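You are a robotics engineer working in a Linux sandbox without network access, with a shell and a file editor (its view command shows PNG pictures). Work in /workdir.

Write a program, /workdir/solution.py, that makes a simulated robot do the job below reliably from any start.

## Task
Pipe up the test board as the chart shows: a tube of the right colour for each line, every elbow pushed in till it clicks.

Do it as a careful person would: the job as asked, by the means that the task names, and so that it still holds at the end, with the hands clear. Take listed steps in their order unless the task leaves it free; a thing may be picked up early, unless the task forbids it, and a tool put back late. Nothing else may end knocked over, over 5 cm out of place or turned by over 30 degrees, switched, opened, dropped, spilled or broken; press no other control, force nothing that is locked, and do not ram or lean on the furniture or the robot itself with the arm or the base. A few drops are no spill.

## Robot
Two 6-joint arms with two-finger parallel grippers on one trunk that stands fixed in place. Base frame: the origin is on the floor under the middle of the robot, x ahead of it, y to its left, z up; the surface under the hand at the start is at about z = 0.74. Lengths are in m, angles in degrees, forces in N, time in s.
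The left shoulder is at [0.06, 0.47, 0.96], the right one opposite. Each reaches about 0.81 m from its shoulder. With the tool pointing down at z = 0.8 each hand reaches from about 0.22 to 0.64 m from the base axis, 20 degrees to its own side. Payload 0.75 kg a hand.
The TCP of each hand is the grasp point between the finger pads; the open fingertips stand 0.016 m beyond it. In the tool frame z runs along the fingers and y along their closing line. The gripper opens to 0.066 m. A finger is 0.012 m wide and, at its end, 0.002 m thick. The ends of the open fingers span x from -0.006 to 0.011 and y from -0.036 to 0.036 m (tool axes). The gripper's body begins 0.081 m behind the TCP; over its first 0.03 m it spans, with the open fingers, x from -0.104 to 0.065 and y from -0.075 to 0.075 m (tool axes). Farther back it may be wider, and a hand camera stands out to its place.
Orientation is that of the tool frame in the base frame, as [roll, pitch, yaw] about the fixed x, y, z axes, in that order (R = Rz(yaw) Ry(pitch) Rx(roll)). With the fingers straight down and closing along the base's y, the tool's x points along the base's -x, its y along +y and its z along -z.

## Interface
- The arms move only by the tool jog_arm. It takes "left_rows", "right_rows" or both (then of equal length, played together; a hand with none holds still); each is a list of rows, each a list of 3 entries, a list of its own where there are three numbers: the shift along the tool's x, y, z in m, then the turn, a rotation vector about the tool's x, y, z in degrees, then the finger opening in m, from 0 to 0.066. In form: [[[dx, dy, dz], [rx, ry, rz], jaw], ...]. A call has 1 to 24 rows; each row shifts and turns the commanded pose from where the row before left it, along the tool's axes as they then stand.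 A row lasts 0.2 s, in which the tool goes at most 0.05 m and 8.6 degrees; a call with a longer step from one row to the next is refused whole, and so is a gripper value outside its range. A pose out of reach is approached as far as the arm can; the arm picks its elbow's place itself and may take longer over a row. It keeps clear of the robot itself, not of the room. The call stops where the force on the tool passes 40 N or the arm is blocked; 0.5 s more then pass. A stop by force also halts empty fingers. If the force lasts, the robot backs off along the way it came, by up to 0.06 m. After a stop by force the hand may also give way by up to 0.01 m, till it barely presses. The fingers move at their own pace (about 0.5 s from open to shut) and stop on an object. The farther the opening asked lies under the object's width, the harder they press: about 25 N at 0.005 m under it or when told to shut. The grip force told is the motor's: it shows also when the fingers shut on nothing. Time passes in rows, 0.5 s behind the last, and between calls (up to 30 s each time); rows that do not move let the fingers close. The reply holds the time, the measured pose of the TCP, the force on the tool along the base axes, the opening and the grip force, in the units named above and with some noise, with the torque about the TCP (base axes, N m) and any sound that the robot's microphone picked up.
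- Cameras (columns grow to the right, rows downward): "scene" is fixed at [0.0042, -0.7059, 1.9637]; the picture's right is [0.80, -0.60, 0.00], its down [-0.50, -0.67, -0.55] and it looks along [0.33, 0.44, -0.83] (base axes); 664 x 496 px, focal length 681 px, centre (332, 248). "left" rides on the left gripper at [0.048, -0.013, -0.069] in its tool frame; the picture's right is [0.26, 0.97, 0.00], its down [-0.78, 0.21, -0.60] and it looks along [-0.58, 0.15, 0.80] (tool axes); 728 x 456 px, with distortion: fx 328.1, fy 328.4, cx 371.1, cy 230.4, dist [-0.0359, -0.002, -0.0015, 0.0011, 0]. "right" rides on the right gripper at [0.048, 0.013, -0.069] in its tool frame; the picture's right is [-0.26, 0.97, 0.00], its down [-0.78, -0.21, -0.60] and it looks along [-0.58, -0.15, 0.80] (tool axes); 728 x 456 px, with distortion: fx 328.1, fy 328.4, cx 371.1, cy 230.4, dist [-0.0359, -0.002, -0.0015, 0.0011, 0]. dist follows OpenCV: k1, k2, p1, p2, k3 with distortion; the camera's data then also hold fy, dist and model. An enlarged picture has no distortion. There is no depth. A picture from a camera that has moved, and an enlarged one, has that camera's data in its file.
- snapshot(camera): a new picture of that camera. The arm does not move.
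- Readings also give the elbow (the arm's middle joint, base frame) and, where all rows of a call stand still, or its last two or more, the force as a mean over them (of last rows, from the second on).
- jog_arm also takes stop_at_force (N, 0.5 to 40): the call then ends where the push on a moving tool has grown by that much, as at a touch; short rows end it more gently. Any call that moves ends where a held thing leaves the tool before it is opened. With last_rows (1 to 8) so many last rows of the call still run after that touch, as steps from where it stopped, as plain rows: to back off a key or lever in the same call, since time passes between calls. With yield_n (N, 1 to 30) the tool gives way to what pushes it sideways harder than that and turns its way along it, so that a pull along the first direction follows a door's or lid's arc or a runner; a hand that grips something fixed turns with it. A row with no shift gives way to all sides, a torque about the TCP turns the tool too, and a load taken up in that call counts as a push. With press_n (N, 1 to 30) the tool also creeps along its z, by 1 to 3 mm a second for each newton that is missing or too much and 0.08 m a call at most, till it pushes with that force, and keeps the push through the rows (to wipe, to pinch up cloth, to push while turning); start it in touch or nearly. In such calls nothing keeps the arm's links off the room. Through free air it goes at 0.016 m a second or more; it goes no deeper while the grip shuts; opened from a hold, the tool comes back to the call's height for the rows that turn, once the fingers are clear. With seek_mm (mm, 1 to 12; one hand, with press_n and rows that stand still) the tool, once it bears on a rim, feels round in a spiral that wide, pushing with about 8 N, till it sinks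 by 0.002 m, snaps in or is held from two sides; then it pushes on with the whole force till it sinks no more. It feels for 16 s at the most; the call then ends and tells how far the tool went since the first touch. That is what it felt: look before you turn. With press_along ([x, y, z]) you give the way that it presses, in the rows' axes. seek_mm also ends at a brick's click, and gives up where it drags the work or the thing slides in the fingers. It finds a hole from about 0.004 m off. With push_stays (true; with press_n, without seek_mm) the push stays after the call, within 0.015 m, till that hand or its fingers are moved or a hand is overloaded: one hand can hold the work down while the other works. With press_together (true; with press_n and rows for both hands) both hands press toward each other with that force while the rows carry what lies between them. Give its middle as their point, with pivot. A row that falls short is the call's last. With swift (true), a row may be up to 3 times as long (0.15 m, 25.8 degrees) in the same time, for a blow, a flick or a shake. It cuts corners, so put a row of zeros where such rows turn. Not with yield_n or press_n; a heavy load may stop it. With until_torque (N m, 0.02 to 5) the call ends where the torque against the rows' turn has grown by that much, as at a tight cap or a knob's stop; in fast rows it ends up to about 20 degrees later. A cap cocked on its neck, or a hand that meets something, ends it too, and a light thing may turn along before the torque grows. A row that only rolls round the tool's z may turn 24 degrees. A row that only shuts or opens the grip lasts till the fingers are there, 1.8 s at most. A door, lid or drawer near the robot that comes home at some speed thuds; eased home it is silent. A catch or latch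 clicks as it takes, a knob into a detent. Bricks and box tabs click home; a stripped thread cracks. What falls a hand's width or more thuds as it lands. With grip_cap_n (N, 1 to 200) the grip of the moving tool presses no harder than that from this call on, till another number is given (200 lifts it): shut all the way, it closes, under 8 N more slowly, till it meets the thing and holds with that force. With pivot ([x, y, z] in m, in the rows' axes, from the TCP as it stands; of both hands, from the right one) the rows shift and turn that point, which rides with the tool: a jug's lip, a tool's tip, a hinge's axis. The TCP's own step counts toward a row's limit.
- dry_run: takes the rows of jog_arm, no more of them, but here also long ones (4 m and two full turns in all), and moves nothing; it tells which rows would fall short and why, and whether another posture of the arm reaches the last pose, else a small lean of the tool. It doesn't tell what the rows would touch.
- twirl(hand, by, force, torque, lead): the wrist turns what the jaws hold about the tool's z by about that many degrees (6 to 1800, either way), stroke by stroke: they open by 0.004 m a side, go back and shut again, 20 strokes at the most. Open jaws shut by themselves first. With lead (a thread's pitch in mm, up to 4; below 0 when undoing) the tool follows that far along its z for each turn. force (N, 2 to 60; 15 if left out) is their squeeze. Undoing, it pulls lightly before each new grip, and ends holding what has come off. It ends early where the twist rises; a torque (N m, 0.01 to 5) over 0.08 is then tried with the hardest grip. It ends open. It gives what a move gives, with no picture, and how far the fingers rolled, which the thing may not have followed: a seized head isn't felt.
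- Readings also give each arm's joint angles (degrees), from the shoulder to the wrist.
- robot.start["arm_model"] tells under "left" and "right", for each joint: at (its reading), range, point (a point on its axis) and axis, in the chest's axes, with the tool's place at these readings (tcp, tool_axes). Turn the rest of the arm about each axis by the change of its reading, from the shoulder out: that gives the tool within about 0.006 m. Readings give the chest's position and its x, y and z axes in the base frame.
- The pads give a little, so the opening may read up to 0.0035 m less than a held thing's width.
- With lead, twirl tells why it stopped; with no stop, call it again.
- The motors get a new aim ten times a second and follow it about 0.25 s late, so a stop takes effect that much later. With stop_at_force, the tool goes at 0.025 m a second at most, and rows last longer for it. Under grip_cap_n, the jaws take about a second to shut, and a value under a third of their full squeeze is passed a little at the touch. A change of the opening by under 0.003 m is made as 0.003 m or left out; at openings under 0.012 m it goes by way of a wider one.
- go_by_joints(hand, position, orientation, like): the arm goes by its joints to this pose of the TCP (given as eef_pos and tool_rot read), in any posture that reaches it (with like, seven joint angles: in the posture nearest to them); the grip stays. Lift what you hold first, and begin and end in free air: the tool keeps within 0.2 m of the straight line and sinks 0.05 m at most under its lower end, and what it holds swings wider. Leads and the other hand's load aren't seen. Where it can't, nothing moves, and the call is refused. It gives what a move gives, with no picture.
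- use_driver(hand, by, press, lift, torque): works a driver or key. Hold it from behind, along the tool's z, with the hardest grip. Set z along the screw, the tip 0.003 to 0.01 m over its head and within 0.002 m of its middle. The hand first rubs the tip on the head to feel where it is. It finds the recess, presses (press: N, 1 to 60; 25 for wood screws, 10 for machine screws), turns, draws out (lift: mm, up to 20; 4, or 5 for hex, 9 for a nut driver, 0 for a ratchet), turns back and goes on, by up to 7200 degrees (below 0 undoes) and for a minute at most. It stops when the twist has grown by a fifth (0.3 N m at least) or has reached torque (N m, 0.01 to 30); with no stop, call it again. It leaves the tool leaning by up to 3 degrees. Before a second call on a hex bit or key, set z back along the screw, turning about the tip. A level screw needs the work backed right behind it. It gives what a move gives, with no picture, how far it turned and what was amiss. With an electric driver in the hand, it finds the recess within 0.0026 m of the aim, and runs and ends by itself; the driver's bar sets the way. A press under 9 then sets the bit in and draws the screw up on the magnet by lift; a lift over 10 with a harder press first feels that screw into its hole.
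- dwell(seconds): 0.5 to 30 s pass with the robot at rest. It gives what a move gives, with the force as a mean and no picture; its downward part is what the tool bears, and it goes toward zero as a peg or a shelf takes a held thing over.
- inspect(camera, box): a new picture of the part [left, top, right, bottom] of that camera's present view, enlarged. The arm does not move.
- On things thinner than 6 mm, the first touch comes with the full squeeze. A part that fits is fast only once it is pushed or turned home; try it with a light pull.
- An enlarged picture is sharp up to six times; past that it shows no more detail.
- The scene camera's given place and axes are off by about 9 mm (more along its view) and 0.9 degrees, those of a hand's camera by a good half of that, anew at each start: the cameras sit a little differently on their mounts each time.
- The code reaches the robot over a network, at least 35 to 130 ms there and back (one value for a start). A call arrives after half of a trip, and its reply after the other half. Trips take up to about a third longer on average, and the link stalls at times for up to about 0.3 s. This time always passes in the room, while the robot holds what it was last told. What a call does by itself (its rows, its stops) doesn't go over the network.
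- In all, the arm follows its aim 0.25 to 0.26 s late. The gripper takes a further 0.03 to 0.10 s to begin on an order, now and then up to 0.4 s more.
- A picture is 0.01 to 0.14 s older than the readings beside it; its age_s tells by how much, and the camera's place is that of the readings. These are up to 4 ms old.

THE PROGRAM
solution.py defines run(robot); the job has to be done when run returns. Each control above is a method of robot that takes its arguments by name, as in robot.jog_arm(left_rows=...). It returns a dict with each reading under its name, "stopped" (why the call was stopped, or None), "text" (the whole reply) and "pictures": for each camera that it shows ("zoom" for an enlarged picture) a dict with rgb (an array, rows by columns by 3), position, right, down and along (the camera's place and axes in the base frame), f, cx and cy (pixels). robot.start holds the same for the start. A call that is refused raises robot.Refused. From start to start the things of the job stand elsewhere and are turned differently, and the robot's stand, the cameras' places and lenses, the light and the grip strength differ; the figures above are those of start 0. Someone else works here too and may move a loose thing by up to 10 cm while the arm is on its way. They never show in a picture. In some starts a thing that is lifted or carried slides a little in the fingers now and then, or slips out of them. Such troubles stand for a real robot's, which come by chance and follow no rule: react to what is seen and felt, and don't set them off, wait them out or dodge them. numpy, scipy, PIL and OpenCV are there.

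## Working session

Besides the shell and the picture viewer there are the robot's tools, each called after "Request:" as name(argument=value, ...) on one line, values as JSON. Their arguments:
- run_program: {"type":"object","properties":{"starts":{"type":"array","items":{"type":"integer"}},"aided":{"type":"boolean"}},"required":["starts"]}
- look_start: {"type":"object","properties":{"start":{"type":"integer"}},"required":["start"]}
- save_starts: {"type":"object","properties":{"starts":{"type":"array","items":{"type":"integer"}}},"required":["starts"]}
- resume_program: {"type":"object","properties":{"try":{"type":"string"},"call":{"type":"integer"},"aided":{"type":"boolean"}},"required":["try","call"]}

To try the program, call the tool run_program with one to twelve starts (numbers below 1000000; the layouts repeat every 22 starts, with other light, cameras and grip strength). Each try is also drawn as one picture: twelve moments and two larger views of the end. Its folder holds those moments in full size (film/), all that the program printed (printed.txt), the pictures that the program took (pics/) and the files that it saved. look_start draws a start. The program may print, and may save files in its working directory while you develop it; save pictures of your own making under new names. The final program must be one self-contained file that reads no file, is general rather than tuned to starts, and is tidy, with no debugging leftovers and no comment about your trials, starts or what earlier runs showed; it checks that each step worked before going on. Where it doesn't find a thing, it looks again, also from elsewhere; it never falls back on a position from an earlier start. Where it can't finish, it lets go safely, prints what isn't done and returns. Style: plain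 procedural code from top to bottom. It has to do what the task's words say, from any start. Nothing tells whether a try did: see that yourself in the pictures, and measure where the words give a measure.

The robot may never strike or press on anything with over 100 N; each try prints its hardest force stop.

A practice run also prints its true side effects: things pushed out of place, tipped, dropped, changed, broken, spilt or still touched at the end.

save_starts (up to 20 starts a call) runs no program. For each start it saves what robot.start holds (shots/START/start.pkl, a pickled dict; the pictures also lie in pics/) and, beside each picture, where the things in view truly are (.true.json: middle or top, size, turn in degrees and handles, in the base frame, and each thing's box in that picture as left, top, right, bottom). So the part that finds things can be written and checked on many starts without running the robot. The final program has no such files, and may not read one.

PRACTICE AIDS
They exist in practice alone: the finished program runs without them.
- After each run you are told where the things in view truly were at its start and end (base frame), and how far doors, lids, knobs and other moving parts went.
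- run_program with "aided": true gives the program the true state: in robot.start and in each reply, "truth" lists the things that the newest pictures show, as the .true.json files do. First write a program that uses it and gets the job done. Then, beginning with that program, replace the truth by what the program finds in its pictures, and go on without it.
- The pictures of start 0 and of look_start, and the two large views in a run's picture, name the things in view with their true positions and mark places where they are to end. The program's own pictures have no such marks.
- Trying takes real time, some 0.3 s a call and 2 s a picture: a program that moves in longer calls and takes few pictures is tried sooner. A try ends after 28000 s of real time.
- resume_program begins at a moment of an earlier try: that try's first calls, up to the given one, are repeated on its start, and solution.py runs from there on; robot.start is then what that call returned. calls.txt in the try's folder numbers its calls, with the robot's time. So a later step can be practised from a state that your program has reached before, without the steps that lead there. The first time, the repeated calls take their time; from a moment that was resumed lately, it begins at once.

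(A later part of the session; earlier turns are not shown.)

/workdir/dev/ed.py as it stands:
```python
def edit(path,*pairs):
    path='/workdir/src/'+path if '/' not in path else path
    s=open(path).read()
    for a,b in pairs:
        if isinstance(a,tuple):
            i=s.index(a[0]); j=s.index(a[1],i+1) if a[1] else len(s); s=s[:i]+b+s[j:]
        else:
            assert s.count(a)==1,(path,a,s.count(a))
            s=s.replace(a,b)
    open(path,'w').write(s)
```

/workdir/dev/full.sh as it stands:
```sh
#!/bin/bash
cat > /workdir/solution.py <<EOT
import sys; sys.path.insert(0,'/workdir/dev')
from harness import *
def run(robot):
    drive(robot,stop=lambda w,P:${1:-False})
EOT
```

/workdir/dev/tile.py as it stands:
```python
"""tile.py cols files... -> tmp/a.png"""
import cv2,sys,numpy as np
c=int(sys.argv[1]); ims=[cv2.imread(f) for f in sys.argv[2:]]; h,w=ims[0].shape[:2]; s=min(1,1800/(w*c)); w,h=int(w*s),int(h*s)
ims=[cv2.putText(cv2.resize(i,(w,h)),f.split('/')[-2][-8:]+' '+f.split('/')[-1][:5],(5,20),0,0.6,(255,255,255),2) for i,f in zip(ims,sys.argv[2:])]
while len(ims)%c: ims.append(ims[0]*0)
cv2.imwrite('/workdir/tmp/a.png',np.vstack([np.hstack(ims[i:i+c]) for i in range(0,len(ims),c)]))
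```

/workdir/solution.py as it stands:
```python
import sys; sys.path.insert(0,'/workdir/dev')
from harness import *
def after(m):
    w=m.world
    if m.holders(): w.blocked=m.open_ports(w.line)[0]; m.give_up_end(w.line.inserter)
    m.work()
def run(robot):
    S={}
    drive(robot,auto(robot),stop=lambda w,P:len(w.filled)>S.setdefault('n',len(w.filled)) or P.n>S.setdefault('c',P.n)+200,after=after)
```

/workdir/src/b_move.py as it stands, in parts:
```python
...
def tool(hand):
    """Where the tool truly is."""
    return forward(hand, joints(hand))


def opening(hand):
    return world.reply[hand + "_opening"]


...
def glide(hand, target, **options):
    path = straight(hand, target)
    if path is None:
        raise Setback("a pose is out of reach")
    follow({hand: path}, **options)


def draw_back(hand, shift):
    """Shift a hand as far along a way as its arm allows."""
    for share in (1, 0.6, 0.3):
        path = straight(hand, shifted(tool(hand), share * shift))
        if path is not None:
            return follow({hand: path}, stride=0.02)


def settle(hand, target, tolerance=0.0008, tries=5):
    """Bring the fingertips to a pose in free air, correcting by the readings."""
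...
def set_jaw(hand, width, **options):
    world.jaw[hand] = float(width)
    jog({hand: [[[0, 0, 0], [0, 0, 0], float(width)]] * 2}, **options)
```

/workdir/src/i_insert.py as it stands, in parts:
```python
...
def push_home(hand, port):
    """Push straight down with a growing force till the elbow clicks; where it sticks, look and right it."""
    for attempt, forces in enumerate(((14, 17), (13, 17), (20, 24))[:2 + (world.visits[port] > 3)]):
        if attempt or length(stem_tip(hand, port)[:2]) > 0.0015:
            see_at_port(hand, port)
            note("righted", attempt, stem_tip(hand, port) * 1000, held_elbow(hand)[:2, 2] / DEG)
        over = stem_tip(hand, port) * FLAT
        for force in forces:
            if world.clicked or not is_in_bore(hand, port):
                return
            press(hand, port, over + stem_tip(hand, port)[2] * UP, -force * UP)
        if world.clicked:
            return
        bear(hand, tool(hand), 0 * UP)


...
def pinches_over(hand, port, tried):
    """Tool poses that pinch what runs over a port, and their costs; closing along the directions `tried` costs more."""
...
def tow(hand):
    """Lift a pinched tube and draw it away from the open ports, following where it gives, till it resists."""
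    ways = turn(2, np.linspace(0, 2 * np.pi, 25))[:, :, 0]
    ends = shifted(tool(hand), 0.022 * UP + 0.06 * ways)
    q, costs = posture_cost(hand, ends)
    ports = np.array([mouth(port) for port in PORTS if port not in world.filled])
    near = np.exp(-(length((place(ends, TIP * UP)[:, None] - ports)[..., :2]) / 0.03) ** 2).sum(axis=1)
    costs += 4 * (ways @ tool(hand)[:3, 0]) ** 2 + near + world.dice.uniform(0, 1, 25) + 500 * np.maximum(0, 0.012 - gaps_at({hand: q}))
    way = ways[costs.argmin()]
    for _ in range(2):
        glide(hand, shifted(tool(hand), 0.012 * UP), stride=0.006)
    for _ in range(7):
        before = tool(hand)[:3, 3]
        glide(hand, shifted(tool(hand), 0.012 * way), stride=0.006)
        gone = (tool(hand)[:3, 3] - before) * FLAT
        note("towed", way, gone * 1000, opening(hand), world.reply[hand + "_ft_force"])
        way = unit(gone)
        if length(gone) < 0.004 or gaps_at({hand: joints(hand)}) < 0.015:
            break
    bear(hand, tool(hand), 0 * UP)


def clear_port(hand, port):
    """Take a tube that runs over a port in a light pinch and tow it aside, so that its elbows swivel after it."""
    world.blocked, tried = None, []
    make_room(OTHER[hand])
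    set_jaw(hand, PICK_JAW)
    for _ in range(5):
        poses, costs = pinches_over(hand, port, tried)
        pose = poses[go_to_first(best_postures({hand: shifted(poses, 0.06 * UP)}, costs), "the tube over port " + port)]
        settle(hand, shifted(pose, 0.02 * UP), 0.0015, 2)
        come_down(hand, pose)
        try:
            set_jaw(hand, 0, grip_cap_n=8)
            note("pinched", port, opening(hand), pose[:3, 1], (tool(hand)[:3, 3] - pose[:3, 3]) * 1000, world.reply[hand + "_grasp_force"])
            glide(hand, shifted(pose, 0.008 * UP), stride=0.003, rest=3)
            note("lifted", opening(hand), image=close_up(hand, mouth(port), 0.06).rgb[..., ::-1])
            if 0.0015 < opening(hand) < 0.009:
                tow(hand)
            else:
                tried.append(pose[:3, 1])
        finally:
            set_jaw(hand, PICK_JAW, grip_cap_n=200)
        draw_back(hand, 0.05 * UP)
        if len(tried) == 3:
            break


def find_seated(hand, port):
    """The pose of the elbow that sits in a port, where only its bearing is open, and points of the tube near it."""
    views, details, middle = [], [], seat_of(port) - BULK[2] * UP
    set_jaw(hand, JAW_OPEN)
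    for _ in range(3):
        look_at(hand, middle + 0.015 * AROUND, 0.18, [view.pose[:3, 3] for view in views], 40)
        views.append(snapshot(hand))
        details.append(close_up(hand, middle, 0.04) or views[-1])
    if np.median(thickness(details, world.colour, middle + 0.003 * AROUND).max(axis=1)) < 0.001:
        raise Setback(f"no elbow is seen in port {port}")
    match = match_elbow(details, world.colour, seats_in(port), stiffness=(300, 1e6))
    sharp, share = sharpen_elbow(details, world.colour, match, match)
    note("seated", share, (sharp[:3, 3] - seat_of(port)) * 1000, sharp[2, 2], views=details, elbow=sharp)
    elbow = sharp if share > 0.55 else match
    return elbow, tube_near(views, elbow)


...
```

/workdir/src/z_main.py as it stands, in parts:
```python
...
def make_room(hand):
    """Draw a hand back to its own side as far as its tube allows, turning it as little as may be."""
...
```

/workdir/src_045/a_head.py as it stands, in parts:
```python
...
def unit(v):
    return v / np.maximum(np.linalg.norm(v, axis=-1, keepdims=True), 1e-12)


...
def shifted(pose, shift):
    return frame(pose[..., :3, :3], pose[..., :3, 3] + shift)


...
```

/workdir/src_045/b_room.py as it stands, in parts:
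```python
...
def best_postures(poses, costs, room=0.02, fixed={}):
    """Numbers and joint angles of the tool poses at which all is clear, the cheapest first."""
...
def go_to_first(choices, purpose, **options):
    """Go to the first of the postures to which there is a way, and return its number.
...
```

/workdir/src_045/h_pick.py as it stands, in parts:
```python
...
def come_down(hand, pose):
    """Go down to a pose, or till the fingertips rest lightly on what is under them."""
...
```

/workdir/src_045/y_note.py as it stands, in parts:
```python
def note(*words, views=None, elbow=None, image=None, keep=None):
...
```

```bash
cd /workdir; d=$(ls -d runs/050*); grep -v "refit\|stroke\|ring \|spot\|swing\|hanging\|arranged\|settled\|last \|opening\|^  " $d/log.txt | cut -c1-170; python3 dev/tile.py 3 $d/*lifted*
```

```text
[1476 2616s] == step {'left': 'stem', 'right': None}  10
[1482 2627s] pinched AUX 0.0125 [0.1779 0.984  0.0073] [-0.31   -0.7363  0.4092] 6.3
[1483 2630s]    reply: {'stopped': 'stopped in row 12 (right hand): the held thing left the tool; the commanded pose is now the measured one', 'stopped in row 12 (right h
[1486 2633s] SETBACK stopped in row 12 (right hand): the held thing left the tool; the commanded pose is now the measured one
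[1486 2633s] == step {'left': 'stem', 'right': None}  10
[1495 2648s] swung 0.6462 1.3644
[1502 2657s] == step {'left': None, 'right': 'body'}  10
[1540 2725s] == step {'left': 'stem', 'right': 'body'}  10
[1558 2777s] brushed [-0.8466 -0.3343  5.4853]
[1559 2778s] above [0. 0. 0.] [-0.4635 -0.0624  2.0913]
[1560 2779s] press [-0.4635 -0.0624  0.    ] [-0. -0. -3.] tip [-0.7877  0.079  -2.4978] [0.6, -1.7, 5.1]
[1561 2781s] press [-0.7877  0.079  -2.4978] [-0. -0. -8.] tip [-0.7885  0.5924 -4.8949] [-0.5, -3.3, 8.8]
[1562 2782s] press [-0.7885  0.5924 -4.8949] [ -0.  -0. -12.] tip [-0.3257  0.7962 -8.9898] [-1.2, -3.9, 12.3]
[1563 2784s] press [-0.3257  0.7962 -8.9898] [ -0.  -0. -14.] tip [ -0.3167   0.8087 -11.0921] [0.0, 3.6, 18.8]
[1564 2785s] press [ -0.3257   0.7962 -11.0921] [ -0.  -0. -17.] tip [ -0.3054   0.8884 -11.5129] [-3.7, -6.5, 23.9]
[1567 2788s] swung 0.7465 3.1815
[1567 2788s] righted 1 [ -0.2632   0.537  -11.2413] [-0.3959  0.1969]
[1568 2792s] press [ -0.2632   0.537  -11.2413] [ -0.  -0. -13.] tip [ -0.1764   0.6819 -11.2061] [1.4, 5.9, 15.0]
[1569 2793s] press [ -0.2632   0.537  -11.2061] [ -0.  -0. -17.] tip [ -0.1038   0.6625 -11.593 ] [-4.8, -7.8, 23.9]
[1571 2798s] pull 5 [ -0.3879   0.4858 -10.5159]
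[1572 2799s] pull 8 [-0.2387  0.8064 -8.1986]
[1573 2801s] pull 11 [2.8753 5.7527 4.5353]
[1574 2802s] SETBACK the elbow did not click into port AUX
[1574 2802s] == step {'left': 'stem', 'right': 'body'}  10
[1590 2848s] brushed [-0.2679 -0.1685  4.3162]
[1592 2851s] above [0. 0. 0.] [-0.2121 -0.0367  1.0938]
[1593 2852s] press [-0.2121 -0.0367  0.    ] [-0. -0. -3.] tip [-0.5383 -0.7018 -1.3882] [0.8, 2.6, 5.6]
[1594 2854s] press [ 0.      0.     -1.3882] [ 0.   0.  -4.5] tip [ 0.3563  0.8658 -4.1133] [-3.2, -7.2, 5.8]
[1595 2856s] press [ 0.3563  0.8658 -4.1133] [-0. -0. -8.] tip [ 0.4498  0.6726 -7.4016] [-0.7, -4.4, 8.5]
[1596 2857s] press [ 0.4498  0.6726 -7.4016] [ -0.  -0. -12.] tip [ 0.4468  0.8214 -9.8733] [0.8, 1.5, 15.3]
[1597 2858s] press [ 0.4468  0.8214 -9.8733] [ -0.  -0. -14.] tip [  0.446    0.654  -11.0669] [-3.6, -8.5, 18.4]
[1598 2860s] press [  0.4468   0.8214 -11.0669] [ -0.  -0. -17.] tip [  0.4877   0.7242 -11.383 ] [-2.9, -2.2, 23.4]
[1601 2863s] righted 1 [  0.5903   0.0448 -11.3226] [-0.6612 -0.2204]
[1602 2866s] press [  0.5903   0.0448 -11.3226] [ -0.  -0. -13.] tip [  0.5773   0.4316 -11.3553] [4.3, 9.7, 6.8]
[1603 2868s] press [  0.5903   0.0448 -11.3553] [ -0.  -0. -17.] tip [  0.7869   0.5365 -11.7341] [-2.1, -3.9, 23.6]
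[1606 2870s] righted 2 [  0.1802   1.1693 -11.3609] [-1.3394  3.5667]
[1607 2874s] press [  0.1802   1.1693 -11.3609] [ -0.  -0. -20.] tip [  0.4036   0.6253 -11.8238] [-5.4, -12.0, 27.3]
[1608 2876s] press [  0.1802   1.1693 -11.8238] [ -0.  -0. -24.] tip [  0.4658   0.6222 -11.9232] [-5.9, -9.5, 32.3]
[1610 2881s] pull 5 [  0.417    0.3684 -11.3561]
[1611 2882s] pull 8 [  0.3475   0.4122 -10.9871]
[1612 2884s] pull 11 [ 0.6132  0.641  -8.3725]
[1613 2885s] pull 14 [4.8023 8.3506 9.9547]
[1614 2886s] SETBACK the elbow did not click into port AUX
[1614 2886s] == step {'left': 'stem', 'right': 'body'}  10
[1617 2892s] == step {'left': 'stem', 'right': None}  10
[1623 2903s] pinched AUX 0.0035 [0.2371 0.9714 0.012 ] [0.3131 1.1558 0.2029] 12.2
[1625 2906s] lifted 0.0035
[1628 2910s] towed [0.2588 0.9659 0.    ] [ 6.2261  6.4514 -0.    ] 0.0035 [-9.4, -16.7, 0.5]
[1629 2912s] towed [ 0.6944  0.7196 -0.    ] [10.9197  3.7487 -0.    ] 0.0035 [-11.2, -16.6, 0.8]
[1630 2913s] towed [ 0.9458  0.3247 -0.    ] [11.8771  0.3366 -0.    ] 0.0035 [-13.2, -17.7, 0.6]
[1631 2915s] towed [ 0.9996  0.0283 -0.    ] [11.8954 -2.254  -0.    ] 0.0035 [-13.3, -17.1, 0.9]
[1632 2916s] towed [ 0.9825 -0.1862 -0.    ] [10.3802 -3.0496 -0.    ] 0.0035 [-13.4, -17.5, 1.8]
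[1633 2917s] towed [ 0.9595 -0.2819 -0.    ] [ 8.9693 -3.4463 -0.    ] 0.0035 [-12.4, -14.0, 0.8]
[1634 2919s] towed [ 0.9335 -0.3587 -0.    ] [ 7.5947 -3.1129  0.    ] 0.0035 [-17.1, -16.8, 2.5]
[1642 2931s] pinched AUX 0.0 [0.1734 0.9847 0.0144] [-0.7896  0.9891 -1.5835] 14.8
[1644 2934s] lifted 0.0
[1650 2945s] pinched AUX 0.0 [0.9992 0.0334 0.0239] [-0.0437 -1.4343 -1.1721] 11.9
[1652 2948s] lifted 0.0
[1658 2961s] pinched AUX 0.0 [-0.6365  0.7713 -0.0024] [-0.8744 -0.6952 -1.9573] 19.1
[1660 2964s] lifted 0.0
[1662 2968s] == step {'left': 'stem', 'right': None}  10
[1676 2988s] == step {'left': None, 'right': 'body'}  10
[1720 3072s] == step {'left': 'stem', 'right': 'body'}  10
[1720 3072s] Traceback (most recent call last):
SystemError: dev stop
```

View /workdir/tmp/a.png

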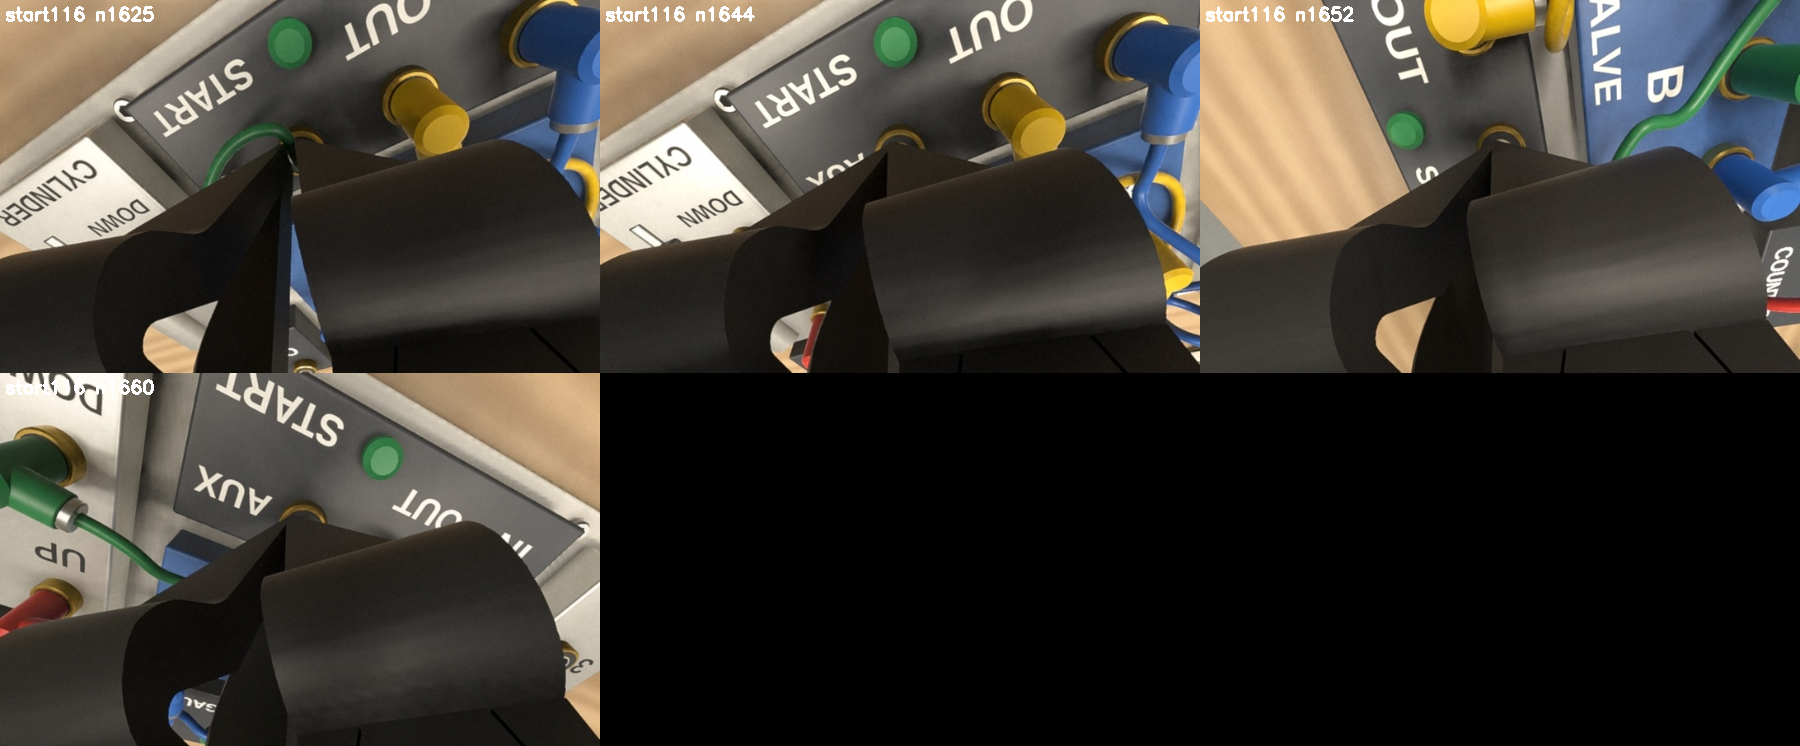

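```bash
cd /workdir; grep -n "reply:" runs/050_start116/log.txt | cut -c1-400; grep -i "force\|stop" runs/050_start116/printed.txt | head; cat > tmp/e.py <<'E'
from ed import edit
edit('i_insert.py',
('        way = unit(gone)\n','        way = unit(gone + 0.01 * way)\n'),
('''    for _ in range(2):
        glide(hand, shifted(tool(hand), 0.012 * UP), stride=0.006)''','''    for _ in range(3):
        glide(hand, shifted(tool(hand), 0.011 * UP), stride=0.006)'''),
('shifted(tool(hand), 0.022 * UP + 0.06 * ways)','shifted(tool(hand), 0.028 * UP + 0.06 * ways)'),
('[:2 + (world.visits[port] > 3)]','[:2 + (world.visits[port] > 5)]'),
(('def clear_port(hand, port):','def find_seated('),'''def pinch_lightly(hand, pose):
    """Come down to a pose and pinch, a little higher if the fingers meet a port's boss; True if they hold a tube."""
    settle(hand, shifted(pose, 0.02 * UP), 0.0015, 2)
    come_down(hand, pose)
    for _ in range(3):
        set_jaw(hand, 0, grip_cap_n=8)
        note("pinched", opening(hand), pose[:3, 1], (tool(hand)[:3, 3] - pose[:3, 3]) * 1000, world.reply[hand + "_grasp_force"])
        if opening(hand) < 0.007:
            return opening(hand) > 0.0015
        set_jaw(hand, PICK_JAW)
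        glide(hand, shifted(tool(hand), 0.003 * UP), stride=0.003)
    return False


def clear_port(hand, port):
    """Take a tube that runs over a port in a light pinch and tow it aside, so that its elbows swivel after it."""
    world.blocked, tried = None, []
    make_room(OTHER[hand])
    set_jaw(hand, PICK_JAW)
    for _ in range(5):
        poses, costs = pinches_over(hand, port, tried)
        pose = poses[go_to_first(best_postures({hand: shifted(poses, 0.06 * UP)}, costs), "the tube over port " + port)]
        try:
            if pinch_lightly(hand, pose):
                tow(hand)
            else:
                tried.append(pose[:3, 1])
        finally:
            set_jaw(hand, PICK_JAW, grip_cap_n=200)
        draw_back(hand, 0.05 * UP)
        if len(tried) == 3:
            break


'''))
E
dev/py tmp/e.py; cat dev/build.py
```

```text
3:[1483 2630s]    reply: {'stopped': 'stopped in row 12 (right hand): the held thing left the tool; the commanded pose is now the measured one', 'stopped in row 12 (right hand)': 'the held thing left the tool; the commanded pose is now the measured one'}
ended by SystemError('dev stop')
"""build the self-contained program from the parts"""
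import glob,re,ast,sys
text=''.join(open(f).read() for f in sorted(glob.glob('/workdir/src/*.py')) if 'y_note' not in f)
text=''.join(l for l in text.splitlines(True) if not re.match(r'\s+(note\(|checkpoint\(\))',l))
text=re.sub(r'\n{4,}','\n\n\n',text); text=re.sub(r'([^\n])\n\n# ----',r'\1\n\n\n# ----',text)
tree=ast.parse(text)
import builtins
top={n.name for n in tree.body if isinstance(n,(ast.FunctionDef,ast.ClassDef))}|{t.id for n in tree.body if isinstance(n,ast.Assign) for x in n.targets for t in ast.walk(x) if isinstance(t,ast.Name)}
top|={(a.asname or a.name) for n in tree.body if isinstance(n,(ast.Import,ast.ImportFrom)) for a in n.names}
used={n.id for n in ast.walk(tree) if isinstance(n,ast.Name) and isinstance(n.ctx,ast.Load)}
print('unused:',top-used-{'run'})
for f in tree.body:
    if isinstance(f,ast.FunctionDef):
        st={n.id for n in ast.walk(f) if isinstance(n,ast.Name) and isinstance(n.ctx,ast.Store)}|{a.arg for n in ast.walk(f) if isinstance(n,ast.arguments) for a in n.args+[x for x in (n.kwarg,n.vararg) if x]}|{n.name for n in ast.walk(f) if isinstance(n,(ast.FunctionDef,ast.ExceptHandler)) and n is not f and n.name}
        ld={n.id for n in ast.walk(f) if isinstance(n,ast.Name) and isinstance(n.ctx,ast.Load)}
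        if ld-st-top-set(dir(builtins)): print(f.name,'unknown',ld-st-top-set(dir(builtins)))
        if st-ld-{'_'}: print(f.name,'unused local',st-ld-{'_'})
        if st&top: print(f.name,'shadows',st&top)
open(sys.argv[1] if len(sys.argv)>1 else '/workdir/solution.py','w').write(text); print(len(text.splitlines()),'lines, longest',max(map(len,text.splitlines())))
```

```bash
cd /workdir; grep -c "limit at 40" runs/045_start116/log.txt; grep "SETBACK.*limit at 40" runs/045_start116/log.txt | cut -c1-60; python3 dev/build.py tmp/built.py; bash dev/full.sh "P.n>2100"; rm -rf src_051; cp -r src src_051
```

```text
2
[426 743s] SETBACK stopped in row 6 (right hand): the force 
unused: set()
read_chart unused local {'error'}
2551 lines, longest 143
```

Request:
run_program(starts=[66,67,68,69,70,71,72,73,74,121,122,123], aided=true)

```text
start 66: the program ran to its end; ended at 2359 s after 1364 calls; force stops 0; side effects: none; picture: runs/051_start66/film.png
truly, at the start (base frame, m): blue air tube middle [0.59, 0.162, 0.755]; blue elbow middle [0.464, 0.187, 0.747], turned -103.0 degrees; blue elbow middle [0.702, 0.182, 0.747], turned 42.0 degrees; blue air tube middle [0.624, -0.318, 0.755]; blue elbow middle [0.511, -0.368, 0.746], turned -91.0 degrees; blue elbow middle [0.713, -0.34, 0.748], turned -103.0 degrees; blue air tube middle [0.485, 0.334, 0.743]; blue elbow middle [0.365, 0.324, 0.746], turned -82.0 degrees; blue elbow middle [0.588, 0.337, 0.747], turned -123.0 degrees; yellow air tube middle [0.415, 0.147, 0.751]; yellow elbow middle [0.34, 0.103, 0.751], turned -102.0 degrees; yellow elbow middle [0.541, 0.141, 0.746], turned 57.0 degrees; yellow air tube middle [0.535, -0.459, 0.744]; yellow elbow middle [0.41, -0.478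, 0.747], turned -74.0 degrees; yellow elbow middle [0.586, -0.426, 0.746], turned -85.0 degrees; red air tube middle [0.641, 0.212, 0.753]
truly, at the end (base frame, m): blue air tube middle [0.504, -0.034, 0.787]; blue elbow middle [0.497, 0.029, 0.778], turned -63.0 degrees; blue elbow middle [0.508, -0.132, 0.778], turned -86.0 degrees; blue air tube middle [0.536, 0.018, 0.796]; blue elbow middle [0.439, 0.03, 0.778], turned -56.0 degrees; blue elbow middle [0.575, -0.029, 0.778], turned -31.0 degrees; blue air tube middle [0.519, -0.022, 0.794]; blue elbow middle [0.428, -0.038, 0.778], turned -135.0 degrees; blue elbow middle [0.554, 0.022, 0.778], turned -136.0 degrees; yellow air tube middle [0.49, -0.017, 0.786]; yellow elbow middle [0.503, -0.028, 0.778], turned -8.0 degrees; yellow elbow middle [0.43, -0.069, 0.778], turned -86.0 degrees; yellow air tube middle [0.523, -0.127, 0.775]; yellow elbow middle [0.429, -0.112, 0.778], turned -128.0 degrees; yellow elbow middle [0.578, -0.182, 0.778], turned -20.0 degrees; red air tube middle [0.496, -0.086, 0.785]
seen 9 2:b1 P:b1 3:b1 G:b1 IN:b1 1:b1 X:y1 OUT:y1 AUX:y1
filled 14 mishaps 0 calls 1361 real 2356

start 67: the program ran to its end; ended at 3113 s after 1712 calls; force stops 0; side effects: none; picture: runs/051_start67/film.png
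truly, at the start (base frame, m): blue air tube middle [0.482, 0.237, 0.757]; blue elbow middle [0.388, 0.217, 0.754], turned -129.0 degrees; blue elbow middle [0.485, 0.264, 0.747], turned 73.0 degrees; blue air tube middle [0.439, -0.252, 0.744]; blue elbow middle [0.38, -0.297, 0.747], turned -112.0 degrees; blue elbow middle [0.499, -0.204, 0.747], turned 43.0 degrees; blue air tube middle [0.459, 0.359, 0.757]; blue elbow middle [0.423, 0.396, 0.746], turned -18.0 degrees; blue elbow middle [0.508, 0.382, 0.747], turned -13.0 degrees; yellow air tube middle [0.342, 0.223, 0.751]; yellow elbow middle [0.286, 0.199, 0.749], turned 138.0 degrees; yellow elbow middle [0.462, 0.191, 0.746], turned 97.0 degrees; yellow air tube middle [0.36, -0.339, 0.743]; yellow elbow middle [0.276, -0.353, 0.747], turned -45.0 degrees; yellow elbow middle [0.481, -0.317, 0.746], turned -152.0 degrees; red air tube middle [0.464, 0.282, 0.748]
truly, at the end (base frame, m): blue air tube middle [0.47, 0.025, 0.79]; blue elbow middle [0.458, -0.035, 0.778], turned -107.0 degrees; blue elbow middle [0.444, 0.12, 0.778], turned -163.0 degrees; blue air tube middle [0.469, 0.078, 0.785]; blue elbow middle [0.521, 0.06, 0.778], turned 174.0 degrees; blue elbow middle [0.389, 0.129, 0.778], turned -58.0 degrees; blue air tube middle [0.429, 0.082, 0.791]; blue elbow middle [0.38, 0.068, 0.778], turned -74.0 degrees; blue elbow middle [0.499, 0.12, 0.778], turned 173.0 degrees; yellow air tube middle [0.486, -0.045, 0.782]; yellow elbow middle [0.528, -0.082, 0.778], turned -22.0 degrees; yellow elbow middle [0.38, -0.009, 0.778], turned -103.0 degrees; yellow air tube middle [0.441, 0.021, 0.786]; yellow elbow middle [0.446, 0.064, 0.778], turned 111.0 degrees; yellow elbow middle [0.38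, 0.028, 0.778], turned -111.0 degrees; red air tube middle [0.482, -0.024, 0.788]
seen 10 P:b1 2:b1 G:b1 3:b1 IN:b1 1:b1 C:y1 AUX:y1 X:y1 OUT:y1
filled 14 mishaps 0 calls 1709 real 3550

start 68: the program ran to its end; ended at 2480 s after 1443 calls; force stops 0; side effects: none; picture: runs/051_start68/film.png
truly, at the start (base frame, m): blue air tube middle [0.43, 0.204, 0.751]; blue elbow middle [0.378, 0.173, 0.746], turned -151.0 degrees; blue elbow middle [0.489, 0.214, 0.747], turned -160.0 degrees; blue air tube middle [0.375, -0.302, 0.753]; blue elbow middle [0.256, -0.32, 0.748], turned -168.0 degrees; blue elbow middle [0.458, -0.329, 0.748], turned -112.0 degrees; blue air tube middle [0.431, 0.357, 0.745]; blue elbow middle [0.329, 0.361, 0.747], turned 130.0 degrees; blue elbow middle [0.533, 0.392, 0.747], turned -37.0 degrees; yellow air tube middle [0.378, 0.119, 0.747]; yellow elbow middle [0.305, 0.068, 0.756], turned -97.0 degrees; yellow elbow middle [0.481, 0.173, 0.746], turned -120.0 degrees; yellow air tube middle [0.503, -0.365, 0.755]; yellow elbow middle [0.416, -0.391, 0.746], turned 130.0 degrees; yellow elbow middle [0.631, -0.351, 0.748], turned -26.0 degrees; red air tube middle [0.523, 0.254, 0.755]
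truly, at the end (base frame, m): blue air tube middle [0.462, 0.076, 0.795]; blue elbow middle [0.525, 0.021, 0.778], turned -31.0 degrees; blue air tube middle [0.47, 0.014, 0.783]; blue elbow middle [0.447, 0.079, 0.777], turned -59.0 degrees; blue elbow middle [0.458, -0.083, 0.778], turned -89.0 degrees; blue air tube middle [0.482, 0.015, 0.789]; blue elbow middle [0.5, 0.07, 0.778], turned -174.0 degrees; yellow air tube middle [0.48, -0.08, 0.79]; yellow elbow middle [0.527, -0.132, 0.778], turned -8.0 degrees; red air tube middle [0.452, -0.037, 0.787]; red elbow middle [0.444, -0.132, 0.778], turned 20.0 degrees; air cylinder middle [0.368, 0.45, 0.767], turned -90.0 degrees; long thumb screw middle [0.568, 0.438, 0.803], turned -90.0 degrees; cylinder cover middle [0.463, 0.515, 0.755], turned -90.0 degrees; isolator plate middle [0.368, 0.58, 0.746], turned -90.0 degrees; needle piston middle [0.568, 0.5, 0.791], turned -90.0 degrees
seen 11 3:b1 G:b1 2:b0 P:b1 IN:b1 1:b1 X:y1 OUT:y1 C:y1 AUX:y1 UP:r1
filled 14 mishaps 0 calls 1440 real 2581

start 69: the program ran to its end; ended at 2789 s after 1610 calls; force stops 0; side effects: none; picture: runs/051_start69/film.png
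truly, at the start (base frame, m): blue air tube middle [0.366, 0.219, 0.754]; blue elbow middle [0.267, 0.232, 0.753], turned -97.0 degrees; blue elbow middle [0.495, 0.209, 0.746], turned 166.0 degrees; blue air tube middle [0.64, -0.257, 0.743]; blue elbow middle [0.588, -0.142, 0.746], turned -179.0 degrees; blue elbow middle [0.624, -0.33, 0.747], turned 141.0 degrees; blue air tube middle [0.632, 0.353, 0.747]; blue elbow middle [0.675, 0.383, 0.748], turned 177.0 degrees; yellow air tube middle [0.391, 0.128, 0.744]; yellow elbow middle [0.284, 0.112, 0.746], turned -151.0 degrees; yellow elbow middle [0.491, 0.158, 0.746], turned -92.0 degrees; yellow air tube middle [0.402, -0.384, 0.755]; yellow elbow middle [0.353, -0.372, 0.746], turned 150.0 degrees; yellow elbow middle [0.525, -0.387, 0.746], turned -180.0 degrees; red air tube middle [0.462, 0.323, 0.751]; red elbow middle [0.384, 0.276, 0.746], turned 156.0 degrees
truly, at the end (base frame, m): blue air tube middle [0.47, 0.011, 0.784]; blue elbow middle [0.458, -0.083, 0.778], turned -87.0 degrees; blue elbow middle [0.447, 0.079, 0.777], turned -60.0 degrees; blue air tube middle [0.472, 0.07, 0.799]; blue elbow middle [0.525, 0.021, 0.778], turned -32.0 degrees; blue elbow middle [0.388, 0.08, 0.778], turned -46.0 degrees; blue air tube middle [0.47, 0.026, 0.789]; blue elbow middle [0.38, 0.014, 0.778], turned -104.0 degrees; blue elbow middle [0.498, 0.07, 0.778], turned 162.0 degrees; yellow air tube middle [0.438, -0.029, 0.799]; yellow elbow middle [0.38, -0.023, 0.778], turned -115.0 degrees; yellow air tube middle [0.483, -0.074, 0.791]; yellow elbow middle [0.528, -0.132, 0.778], turned -16.0 degrees; red air tube middle [0.446, -0.078, 0.788]; red elbow middle [0.444, -0.132, 0.778], turned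 19.0 degrees; green air tube middle [0.421, -0.071, 0.789]
seen 10 P:b1 2:b0 G:b1 3:b1 IN:b1 1:b1 X:y1 OUT:y1 C:y1 UP:r1
filled 14 mishaps 0 calls 1607 real 3056

start 70: the program ran to its end; ended at 2532 s after 1419 calls; force stops 0; side effects: none; picture: runs/051_start70/film.png
truly, at the start (base frame, m): blue air tube middle [0.566, 0.196, 0.756]; blue elbow middle [0.442, 0.225, 0.748], turned 109.0 degrees; blue elbow middle [0.694, 0.177, 0.746], turned 120.0 degrees; blue air tube middle [0.373, -0.321, 0.752]; blue elbow middle [0.253, -0.322, 0.747], turned -76.0 degrees; blue elbow middle [0.499, -0.318, 0.748], turned 76.0 degrees; blue air tube middle [0.446, 0.309, 0.744]; blue elbow middle [0.373, 0.275, 0.746], turned 115.0 degrees; blue elbow middle [0.493, 0.296, 0.747], turned -140.0 degrees; yellow air tube middle [0.467, 0.135, 0.746]; yellow elbow middle [0.355, 0.172, 0.747], turned 74.0 degrees; yellow elbow middle [0.589, 0.09, 0.747], turned -53.0 degrees; yellow air tube middle [0.399, -0.419, 0.743]; yellow elbow middle [0.288, -0.411, 0.747], turned 88.0 degrees; yellow elbow middle [0.49, -0.366, 0.746], turned -92.0 degrees; red air tube middle [0.379, 0.282, 0.756]
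truly, at the end (base frame, m): blue air tube middle [0.471, 0.025, 0.793]; blue elbow middle [0.38, 0.014, 0.778], turned -110.0 degrees; blue elbow middle [0.5, 0.07, 0.778], turned 177.0 degrees; blue air tube middle [0.486, 0.005, 0.785]; blue elbow middle [0.458, -0.082, 0.778], turned -82.0 degrees; blue elbow middle [0.447, 0.079, 0.778], turned -64.0 degrees; blue air tube middle [0.46, 0.087, 0.799]; blue elbow middle [0.388, 0.081, 0.778], turned -36.0 degrees; blue elbow middle [0.525, 0.021, 0.778], turned -30.0 degrees; yellow air tube middle [0.412, -0.028, 0.8]; yellow elbow middle [0.379, -0.023, 0.778], turned -120.0 degrees; yellow elbow middle [0.454, 0.011, 0.778], turned -154.0 degrees; yellow air tube middle [0.471, -0.079, 0.788]; yellow elbow middle [0.528, -0.132, 0.778], turned -15.0 degrees; yellow elbow middle [0.38, -0.06, 0.778], turned -106.0 degrees; red air tube middle [0.45, -0.046, 0.791]
seen 10 IN:b1 1:b1 P:b1 2:b1 3:b1 G:b1 OUT:y1 X:y1 C:y1 AUX:y1
filled 14 mishaps 0 calls 1416 real 2698

start 71: the program ran to its end; ended at 3759 s after 2106 calls; force stops 1, the hardest at 40 N; side effects: none; picture: runs/051_start71/film.png
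truly, at the start (base frame, m): blue air tube middle [0.334, 0.198, 0.746]; blue elbow middle [0.255, 0.213, 0.746], turned -99.0 degrees; blue elbow middle [0.424, 0.248, 0.747], turned -62.0 degrees; blue air tube middle [0.526, -0.388, 0.75]; blue elbow middle [0.41, -0.373, 0.749], turned -75.0 degrees; blue elbow middle [0.604, -0.325, 0.747], turned 58.0 degrees; blue air tube middle [0.437, 0.339, 0.759]; blue elbow middle [0.375, 0.277, 0.746], turned 96.0 degrees; blue elbow middle [0.486, 0.303, 0.746], turned 43.0 degrees; yellow air tube middle [0.366, 0.142, 0.743]; yellow elbow middle [0.277, 0.114, 0.748], turned 152.0 degrees; yellow elbow middle [0.481, 0.17, 0.746], turned 93.0 degrees; yellow air tube middle [0.435, -0.375, 0.746]; yellow elbow middle [0.365, -0.386, 0.746], turned 99.0 degrees; yellow elbow middle [0.51, -0.367, 0.746], turned -83.0 degrees; red air tube middle [0.438, 0.265, 0.766]
truly, at the end (base frame, m): blue air tube middle [0.47, 0.06, 0.788]; blue elbow middle [0.388, 0.081, 0.778], turned -35.0 degrees; blue elbow middle [0.525, 0.021, 0.778], turned -30.0 degrees; blue air tube middle [0.456, 0.014, 0.779]; blue elbow middle [0.458, -0.082, 0.778], turned -87.0 degrees; blue elbow middle [0.447, 0.079, 0.778], turned -61.0 degrees; blue air tube middle [0.438, 0.03, 0.785]; blue elbow middle [0.5, 0.07, 0.778], turned 176.0 degrees; blue elbow middle [0.38, 0.015, 0.778], turned -103.0 degrees; yellow air tube middle [0.479, -0.104, 0.787]; yellow elbow middle [0.528, -0.132, 0.778], turned -15.0 degrees; yellow elbow middle [0.38, -0.061, 0.778], turned -120.0 degrees; yellow air tube middle [0.425, -0.033, 0.786]; yellow elbow middle [0.456, 0.011, 0.779], turned -145.0 degrees; yellow elbow middle [0.379, -0.023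, 0.778], turned -125.0 degrees; red air tube middle [0.449, -0.04, 0.807]
ended by SystemError('dev stop')
seen 10 3:b1 G:b1 P:b1 2:b1 1:b1 IN:b1 C:y1 AUX:y1 X:y2 OUT:y1
filled 14 mishaps 0 calls 2103 real 4354

start 72: the program ran to its end; ended at 2887 s after 1641 calls; force stops 0; side effects: none; picture: runs/051_start72/film.png
truly, at the start (base frame, m): blue air tube middle [0.574, 0.23, 0.768]; blue elbow middle [0.461, 0.228, 0.746], turned -8.0 degrees; blue elbow middle [0.604, 0.217, 0.746], turned -25.0 degrees; blue air tube middle [0.502, -0.3, 0.753]; blue elbow middle [0.375, -0.324, 0.746], turned -158.0 degrees; blue elbow middle [0.631, -0.285, 0.76], turned -95.0 degrees; blue air tube middle [0.436, 0.41, 0.743]; blue elbow middle [0.313, 0.386, 0.746], turned 21.0 degrees; blue elbow middle [0.54, 0.388, 0.747], turned -124.0 degrees; yellow air tube middle [0.451, 0.157, 0.743]; yellow elbow middle [0.39, 0.146, 0.749], turned -43.0 degrees; yellow elbow middle [0.48, 0.144, 0.746], turned -102.0 degrees; yellow air tube middle [0.377, -0.371, 0.743]; yellow elbow middle [0.284, -0.411, 0.749], turned 167.0 degrees; yellow elbow middle [0.5, -0.373, 0.751], turned 162.0 degrees; red air tube middle [0.574, 0.356, 0.75]
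truly, at the end (base frame, m): blue air tube middle [0.474, 0.009, 0.785]; blue elbow middle [0.447, 0.08, 0.778], turned -50.0 degrees; blue elbow middle [0.458, -0.082, 0.778], turned -86.0 degrees; blue air tube middle [0.444, 0.026, 0.792]; blue elbow middle [0.499, 0.07, 0.778], turned 174.0 degrees; blue elbow middle [0.38, 0.015, 0.778], turned -103.0 degrees; blue air tube middle [0.484, 0.082, 0.794]; blue elbow middle [0.388, 0.081, 0.778], turned -38.0 degrees; blue elbow middle [0.525, 0.021, 0.778], turned -32.0 degrees; yellow air tube middle [0.45, -0.007, 0.791]; yellow elbow middle [0.452, 0.01, 0.777], turned -176.0 degrees; yellow elbow middle [0.38, -0.023, 0.778], turned -116.0 degrees; yellow air tube middle [0.472, -0.094, 0.789]; yellow elbow middle [0.528, -0.132, 0.778], turned -16.0 degrees; yellow elbow middle [0.38, -0.059, 0.778], turned -94.0 degrees; red air tube middle [0.451, -0.065, 0.799]
seen 10 2:b1 P:b1 1:b1 IN:b1 3:b1 G:b1 X:y0 OUT:y1 C:y1 AUX:y1
filled 14 mishaps 0 calls 1638 real 3073

start 73: the program ran to its end; ended at 2610 s after 1531 calls; force stops 0; side effects: none; picture: runs/051_start73/film.png
truly, at the start (base frame, m): blue air tube middle [0.465, 0.164, 0.749]; blue elbow middle [0.426, 0.127, 0.746], turned 165.0 degrees; blue elbow middle [0.536, 0.165, 0.747], turned -138.0 degrees; blue air tube middle [0.412, -0.343, 0.756]; blue elbow middle [0.287, -0.331, 0.749], turned 98.0 degrees; blue elbow middle [0.541, -0.338, 0.747], turned 92.0 degrees; blue air tube middle [0.58, 0.341, 0.743]; blue elbow middle [0.456, 0.329, 0.746], turned -106.0 degrees; blue elbow middle [0.678, 0.354, 0.748], turned -21.0 degrees; yellow air tube middle [0.501, 0.1, 0.744]; yellow elbow middle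 [0.41, 0.088, 0.746], turned 112.0 degrees; yellow elbow middle [0.607, 0.068, 0.754], turned 70.0 degrees; yellow air tube middle [0.507, -0.412, 0.753]; yellow elbow middle [0.414, -0.43, 0.747], turned 109.0 degrees; yellow elbow middle [0.616, -0.395, 0.765], turned 90.0 degrees; red air tube middle [0.504, 0.247, 0.76]
truly, at the end (base frame, m): blue air tube middle [0.491, 0.017, 0.789]; blue elbow middle [0.438, 0.031, 0.778], turned -41.0 degrees; blue elbow middle [0.574, -0.029, 0.778], turned -25.0 degrees; blue air tube middle [0.537, -0.047, 0.787]; blue elbow middle [0.498, 0.029, 0.778], turned -64.0 degrees; blue elbow middle [0.508, -0.133, 0.777], turned -92.0 degrees; blue air tube middle [0.526, -0.025, 0.786]; blue elbow middle [0.429, -0.038, 0.778], turned -127.0 degrees; blue elbow middle [0.554, 0.021, 0.778], turned -138.0 degrees; yellow air tube middle [0.462, -0.048, 0.792]; yellow elbow middle [0.505, -0.04, 0.778], turned -154.0 degrees; yellow elbow middle [0.428, -0.075, 0.778], turned -140.0 degrees; yellow air tube middle [0.527, -0.14, 0.791]; yellow elbow middle [0.578, -0.182, 0.778], turned -18.0 degrees; yellow elbow middle [0.429, -0.111, 0.778], turned -122.0 degrees; red air tube middle [0.507, -0.121, 0.794]
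seen 10 3:b1 G:b1 2:b1 P:b0 IN:b1 1:b1 X:y1 OUT:y1 C:y1 AUX:y1
filled 14 mishaps 0 calls 1528 real 2860

start 74: the program ran to its end; ended at 3022 s after 1646 calls; force stops 0; side effects: none; picture: runs/051_start74/film.png
truly, at the start (base frame, m): blue air tube middle [0.564, 0.249, 0.756]; blue elbow middle [0.44, 0.215, 0.747], turned -83.0 degrees; blue elbow middle [0.667, 0.23, 0.746], turned 74.0 degrees; blue air tube middle [0.483, -0.281, 0.762]; blue elbow middle [0.385, -0.312, 0.749], turned -35.0 degrees; blue elbow middle [0.49, -0.299, 0.755], turned 79.0 degrees; blue air tube middle [0.443, 0.386, 0.743]; blue elbow middle [0.315, 0.374, 0.747], turned 120.0 degrees; blue elbow middle [0.53, 0.414, 0.751], turned 69.0 degrees; yellow air tube middle [0.454, 0.142, 0.756]; yellow elbow middle [0.374, 0.168, 0.746], turned -109.0 degrees; yellow elbow middle [0.49, 0.168, 0.746], turned 9.0 degrees; yellow air tube middle [0.416, -0.391, 0.748]; yellow elbow middle [0.328, -0.415, 0.746], turned 141.0 degrees; yellow elbow middle [0.52, -0.394, 0.746], turned 40.0 degrees; red air tube middle [0.474, 0.268, 0.761]
truly, at the end (base frame, m): blue air tube middle [0.479, 0.086, 0.796]; blue elbow middle [0.386, 0.082, 0.778], turned -21.0 degrees; blue elbow middle [0.525, 0.021, 0.778], turned -32.0 degrees; blue air tube middle [0.465, -0.006, 0.789]; blue elbow middle [0.38, 0.015, 0.778], turned -99.0 degrees; blue elbow middle [0.499, 0.07, 0.778], turned 176.0 degrees; blue air tube middle [0.474, 0.011, 0.794]; blue elbow middle [0.447, 0.079, 0.778], turned -62.0 degrees; blue elbow middle [0.458, -0.084, 0.778], turned -96.0 degrees; yellow air tube middle [0.445, -0.044, 0.788]; yellow elbow middle [0.379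, -0.023, 0.778], turned -118.0 degrees; yellow elbow middle [0.458, 0.013, 0.778], turned -115.0 degrees; yellow air tube middle [0.465, -0.091, 0.781]; yellow elbow middle [0.379, -0.062, 0.777], turned -129.0 degrees; yellow elbow middle [0.527, -0.132, 0.778], turned -10.0 degrees; red air tube middle [0.464, -0.074, 0.802]
seen 7 IN:b1 1:b1 2:b1 P:b1 OUT:y1 X:y1 AUX:y0
filled 14 mishaps 0 calls 1643 real 3114

start 121: the program ran to its end; ended at 3868 s after 2112 calls; force stops 1, the hardest at 40 N; side effects: none; picture: runs/051_start121/film.png
truly, at the start (base frame, m): blue air tube middle [0.37, 0.262, 0.767]; blue elbow middle [0.262, 0.219, 0.747], turned -153.0 degrees; blue elbow middle [0.487, 0.246, 0.747], turned -46.0 degrees; blue air tube middle [0.515, -0.298, 0.757]; blue elbow middle [0.39, -0.312, 0.746], turned -131.0 degrees; blue elbow middle [0.636, -0.29, 0.756], turned -95.0 degrees; blue air tube middle [0.432, 0.287, 0.747]; blue elbow middle [0.383, 0.263, 0.747], turned -86.0 degrees; blue elbow middle [0.503, 0.344, 0.746], turned -70.0 degrees; yellow air tube middle [0.387, 0.136, 0.743]; yellow elbow middle [0.291, 0.081, 0.748], turned 139.0 degrees; yellow elbow middle [0.504, 0.138, 0.75], turned 145.0 degrees; yellow air tube middle [0.419, -0.433, 0.742]; yellow elbow middle [0.324, -0.428, 0.746], turned 145.0 degrees; yellow elbow middle [0.519, -0.41, 0.746], turned -127.0 degrees; red air tube middle [0.439, 0.222, 0.76]
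truly, at the end (base frame, m): blue air tube middle [0.474, 0.005, 0.787]; blue elbow middle [0.458, -0.082, 0.778], turned -81.0 degrees; blue elbow middle [0.447, 0.079, 0.778], turned -57.0 degrees; blue air tube middle [0.468, 0.018, 0.794]; blue elbow middle [0.38, 0.017, 0.778], turned -78.0 degrees; blue elbow middle [0.499, 0.07, 0.778], turned 172.0 degrees; blue air tube middle [0.42, 0.044, 0.807]; blue elbow middle [0.431, -0.006, 0.778], turned -63.0 degrees; blue elbow middle [0.387, 0.081, 0.778], turned -31.0 degrees; yellow air tube middle [0.466, -0.086, 0.789]; yellow elbow middle [0.38, -0.061, 0.777], turned -115.0 degrees; yellow elbow middle [0.528, -0.132, 0.778], turned -17.0 degrees; yellow air tube middle [0.412, 0.029, 0.795]; yellow elbow middle [0.378, -0.015, 0.778], turned -44.0 degrees; yellow elbow middle [0.454, 0.022, 0.777], turned -15.0 degrees; red air tube middle [0.489, -0.072, 0.794]
ended by SystemError('dev stop')
seen 8 P:b1 2:b1 IN:b1 3:b1 AUX:y0 C:y1 OUT:y1 X:y0
filled 14 mishaps 0 calls 2109 real 4072

start 122: the program ran to its end; ended at 3220 s after 1799 calls; force stops 1, the hardest at 40 N; side effects: none; picture: runs/051_start122/film.png
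truly, at the start (base frame, m): blue air tube middle [0.598, 0.345, 0.754]; blue elbow middle [0.486, 0.374, 0.746], turned -135.0 degrees; blue elbow middle [0.668, 0.261, 0.746], turned 98.0 degrees; blue air tube middle [0.398, -0.284, 0.757]; blue elbow middle [0.298, -0.277, 0.757], turned -3.0 degrees; blue elbow middle [0.522, -0.255, 0.747], turned 15.0 degrees; blue air tube middle [0.622, 0.41, 0.751]; blue elbow middle [0.578, 0.421, 0.747], turned -25.0 degrees; blue elbow middle [0.674, 0.431, 0.746], turned -22.0 degrees; yellow air tube middle [0.511, 0.224, 0.751]; yellow elbow middle [0.465, 0.18, 0.75], turned 120.0 degrees; yellow elbow middle [0.574, 0.208, 0.747], turned -16.0 degrees; yellow air tube middle [0.445, -0.298, 0.747]; yellow elbow middle [0.358, -0.345, 0.747], turned -115.0 degrees; yellow elbow middle [0.55, -0.323, 0.746], turned 175.0 degrees; red air tube middle [0.54, 0.305, 0.764]
truly, at the end (base frame, m): blue air tube middle [0.518, 0.027, 0.778]; blue elbow middle [0.496, 0.121, 0.778], turned -140.0 degrees; blue elbow middle [0.508, -0.034, 0.778], turned -101.0 degrees; blue air tube middle [0.49, 0.077, 0.783]; blue elbow middle [0.55, 0.12, 0.778], turned -179.0 degrees; blue elbow middle [0.43, 0.068, 0.778], turned -73.0 degrees; blue air tube middle [0.528, 0.093, 0.789]; blue elbow middle [0.44, 0.126, 0.778], turned -90.0 degrees; blue elbow middle [0.574, 0.06, 0.778], turned -163.0 degrees; yellow air tube middle [0.525, -0.008, 0.788]; yellow elbow middle [0.578, -0.082, 0.778], turned -22.0 degrees; yellow elbow middle [0.43, -0.006, 0.778], turned -72.0 degrees; yellow air tube middle [0.461, 0.021, 0.794]; yellow elbow middle [0.43, 0.03, 0.778], turned -95.0 degrees; yellow elbow middle [0.505, 0.061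, 0.778], turned -153.0 degrees; red air tube middle [0.548, -0.028, 0.809]
seen 10 2:b1 P:b1 1:b1 IN:b1 3:b1 G:b1 C:y1 AUX:y1 OUT:y1 X:y1
filled 14 mishaps 0 calls 1796 real 3307

start 123: the program ran to its end; ended at 3910 s after 2111 calls; force stops 1, the hardest at 40 N; side effects: none; picture: runs/051_start123/film.png
truly, at the start (base frame, m): blue air tube middle [0.471, 0.208, 0.759]; blue elbow middle [0.388, 0.146, 0.746], turned 36.0 degrees; blue elbow middle [0.467, 0.247, 0.746], turned -48.0 degrees; blue air tube middle [0.477, -0.296, 0.746]; blue elbow middle [0.411, -0.286, 0.747], turned -92.0 degrees; blue elbow middle [0.51, -0.333, 0.751], turned 150.0 degrees; blue air tube middle [0.403, 0.307, 0.746]; blue elbow middle [0.277, 0.272, 0.747], turned -174.0 degrees; blue elbow middle [0.52, 0.309, 0.746], turned 88.0 degrees; yellow air tube middle [0.452, 0.162, 0.743]; yellow elbow middle [0.454, 0.146, 0.749], turned 22.0 degrees; yellow elbow middle [0.503, 0.197, 0.746], turned -55.0 degrees; yellow air tube middle [0.352, -0.394, 0.754]; yellow elbow middle [0.251, -0.354, 0.747], turned 117.0 degrees; yellow elbow middle [0.469, -0.43, 0.746], turned 79.0 degrees; red air tube middle [0.438, 0.218, 0.767]
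truly, at the end (base frame, m): blue air tube middle [0.458, -0.031, 0.785]; blue elbow middle [0.38, -0.036, 0.778], turned -109.0 degrees; blue elbow middle [0.504, 0.021, 0.778], turned -140.0 degrees; blue air tube middle [0.463, 0.013, 0.792]; blue elbow middle [0.39, 0.028, 0.778], turned -73.0 degrees; blue elbow middle [0.525, -0.029, 0.778], turned -28.0 degrees; blue air tube middle [0.437, -0.043, 0.789]; blue elbow middle [0.44, 0.02, 0.779], turned 159.0 degrees; blue elbow middle [0.45, -0.127, 0.777], turned 22.0 degrees; yellow air tube middle [0.379, -0.041, 0.781]; yellow elbow middle [0.449, -0.029, 0.778], turned 31.0 degrees; yellow elbow middle [0.378, -0.075, 0.778], turned -142.0 degrees; yellow air tube middle [0.465, -0.135, 0.794]; yellow elbow middle [0.528, -0.182, 0.778], turned -16.0 degrees; yellow elbow middle [0.38, -0.109, 0.778], turned -96.0 degrees; red air tube middle [0.455, -0.108, 0.794]
ended by SystemError('dev stop')
seen 10 IN:b1 1:b1 3:b1 G:b1 2:b2 P:b0 X:y1 OUT:y1 C:y1 AUX:y1
filled 14 mishaps 0 calls 2108 real 4104
```

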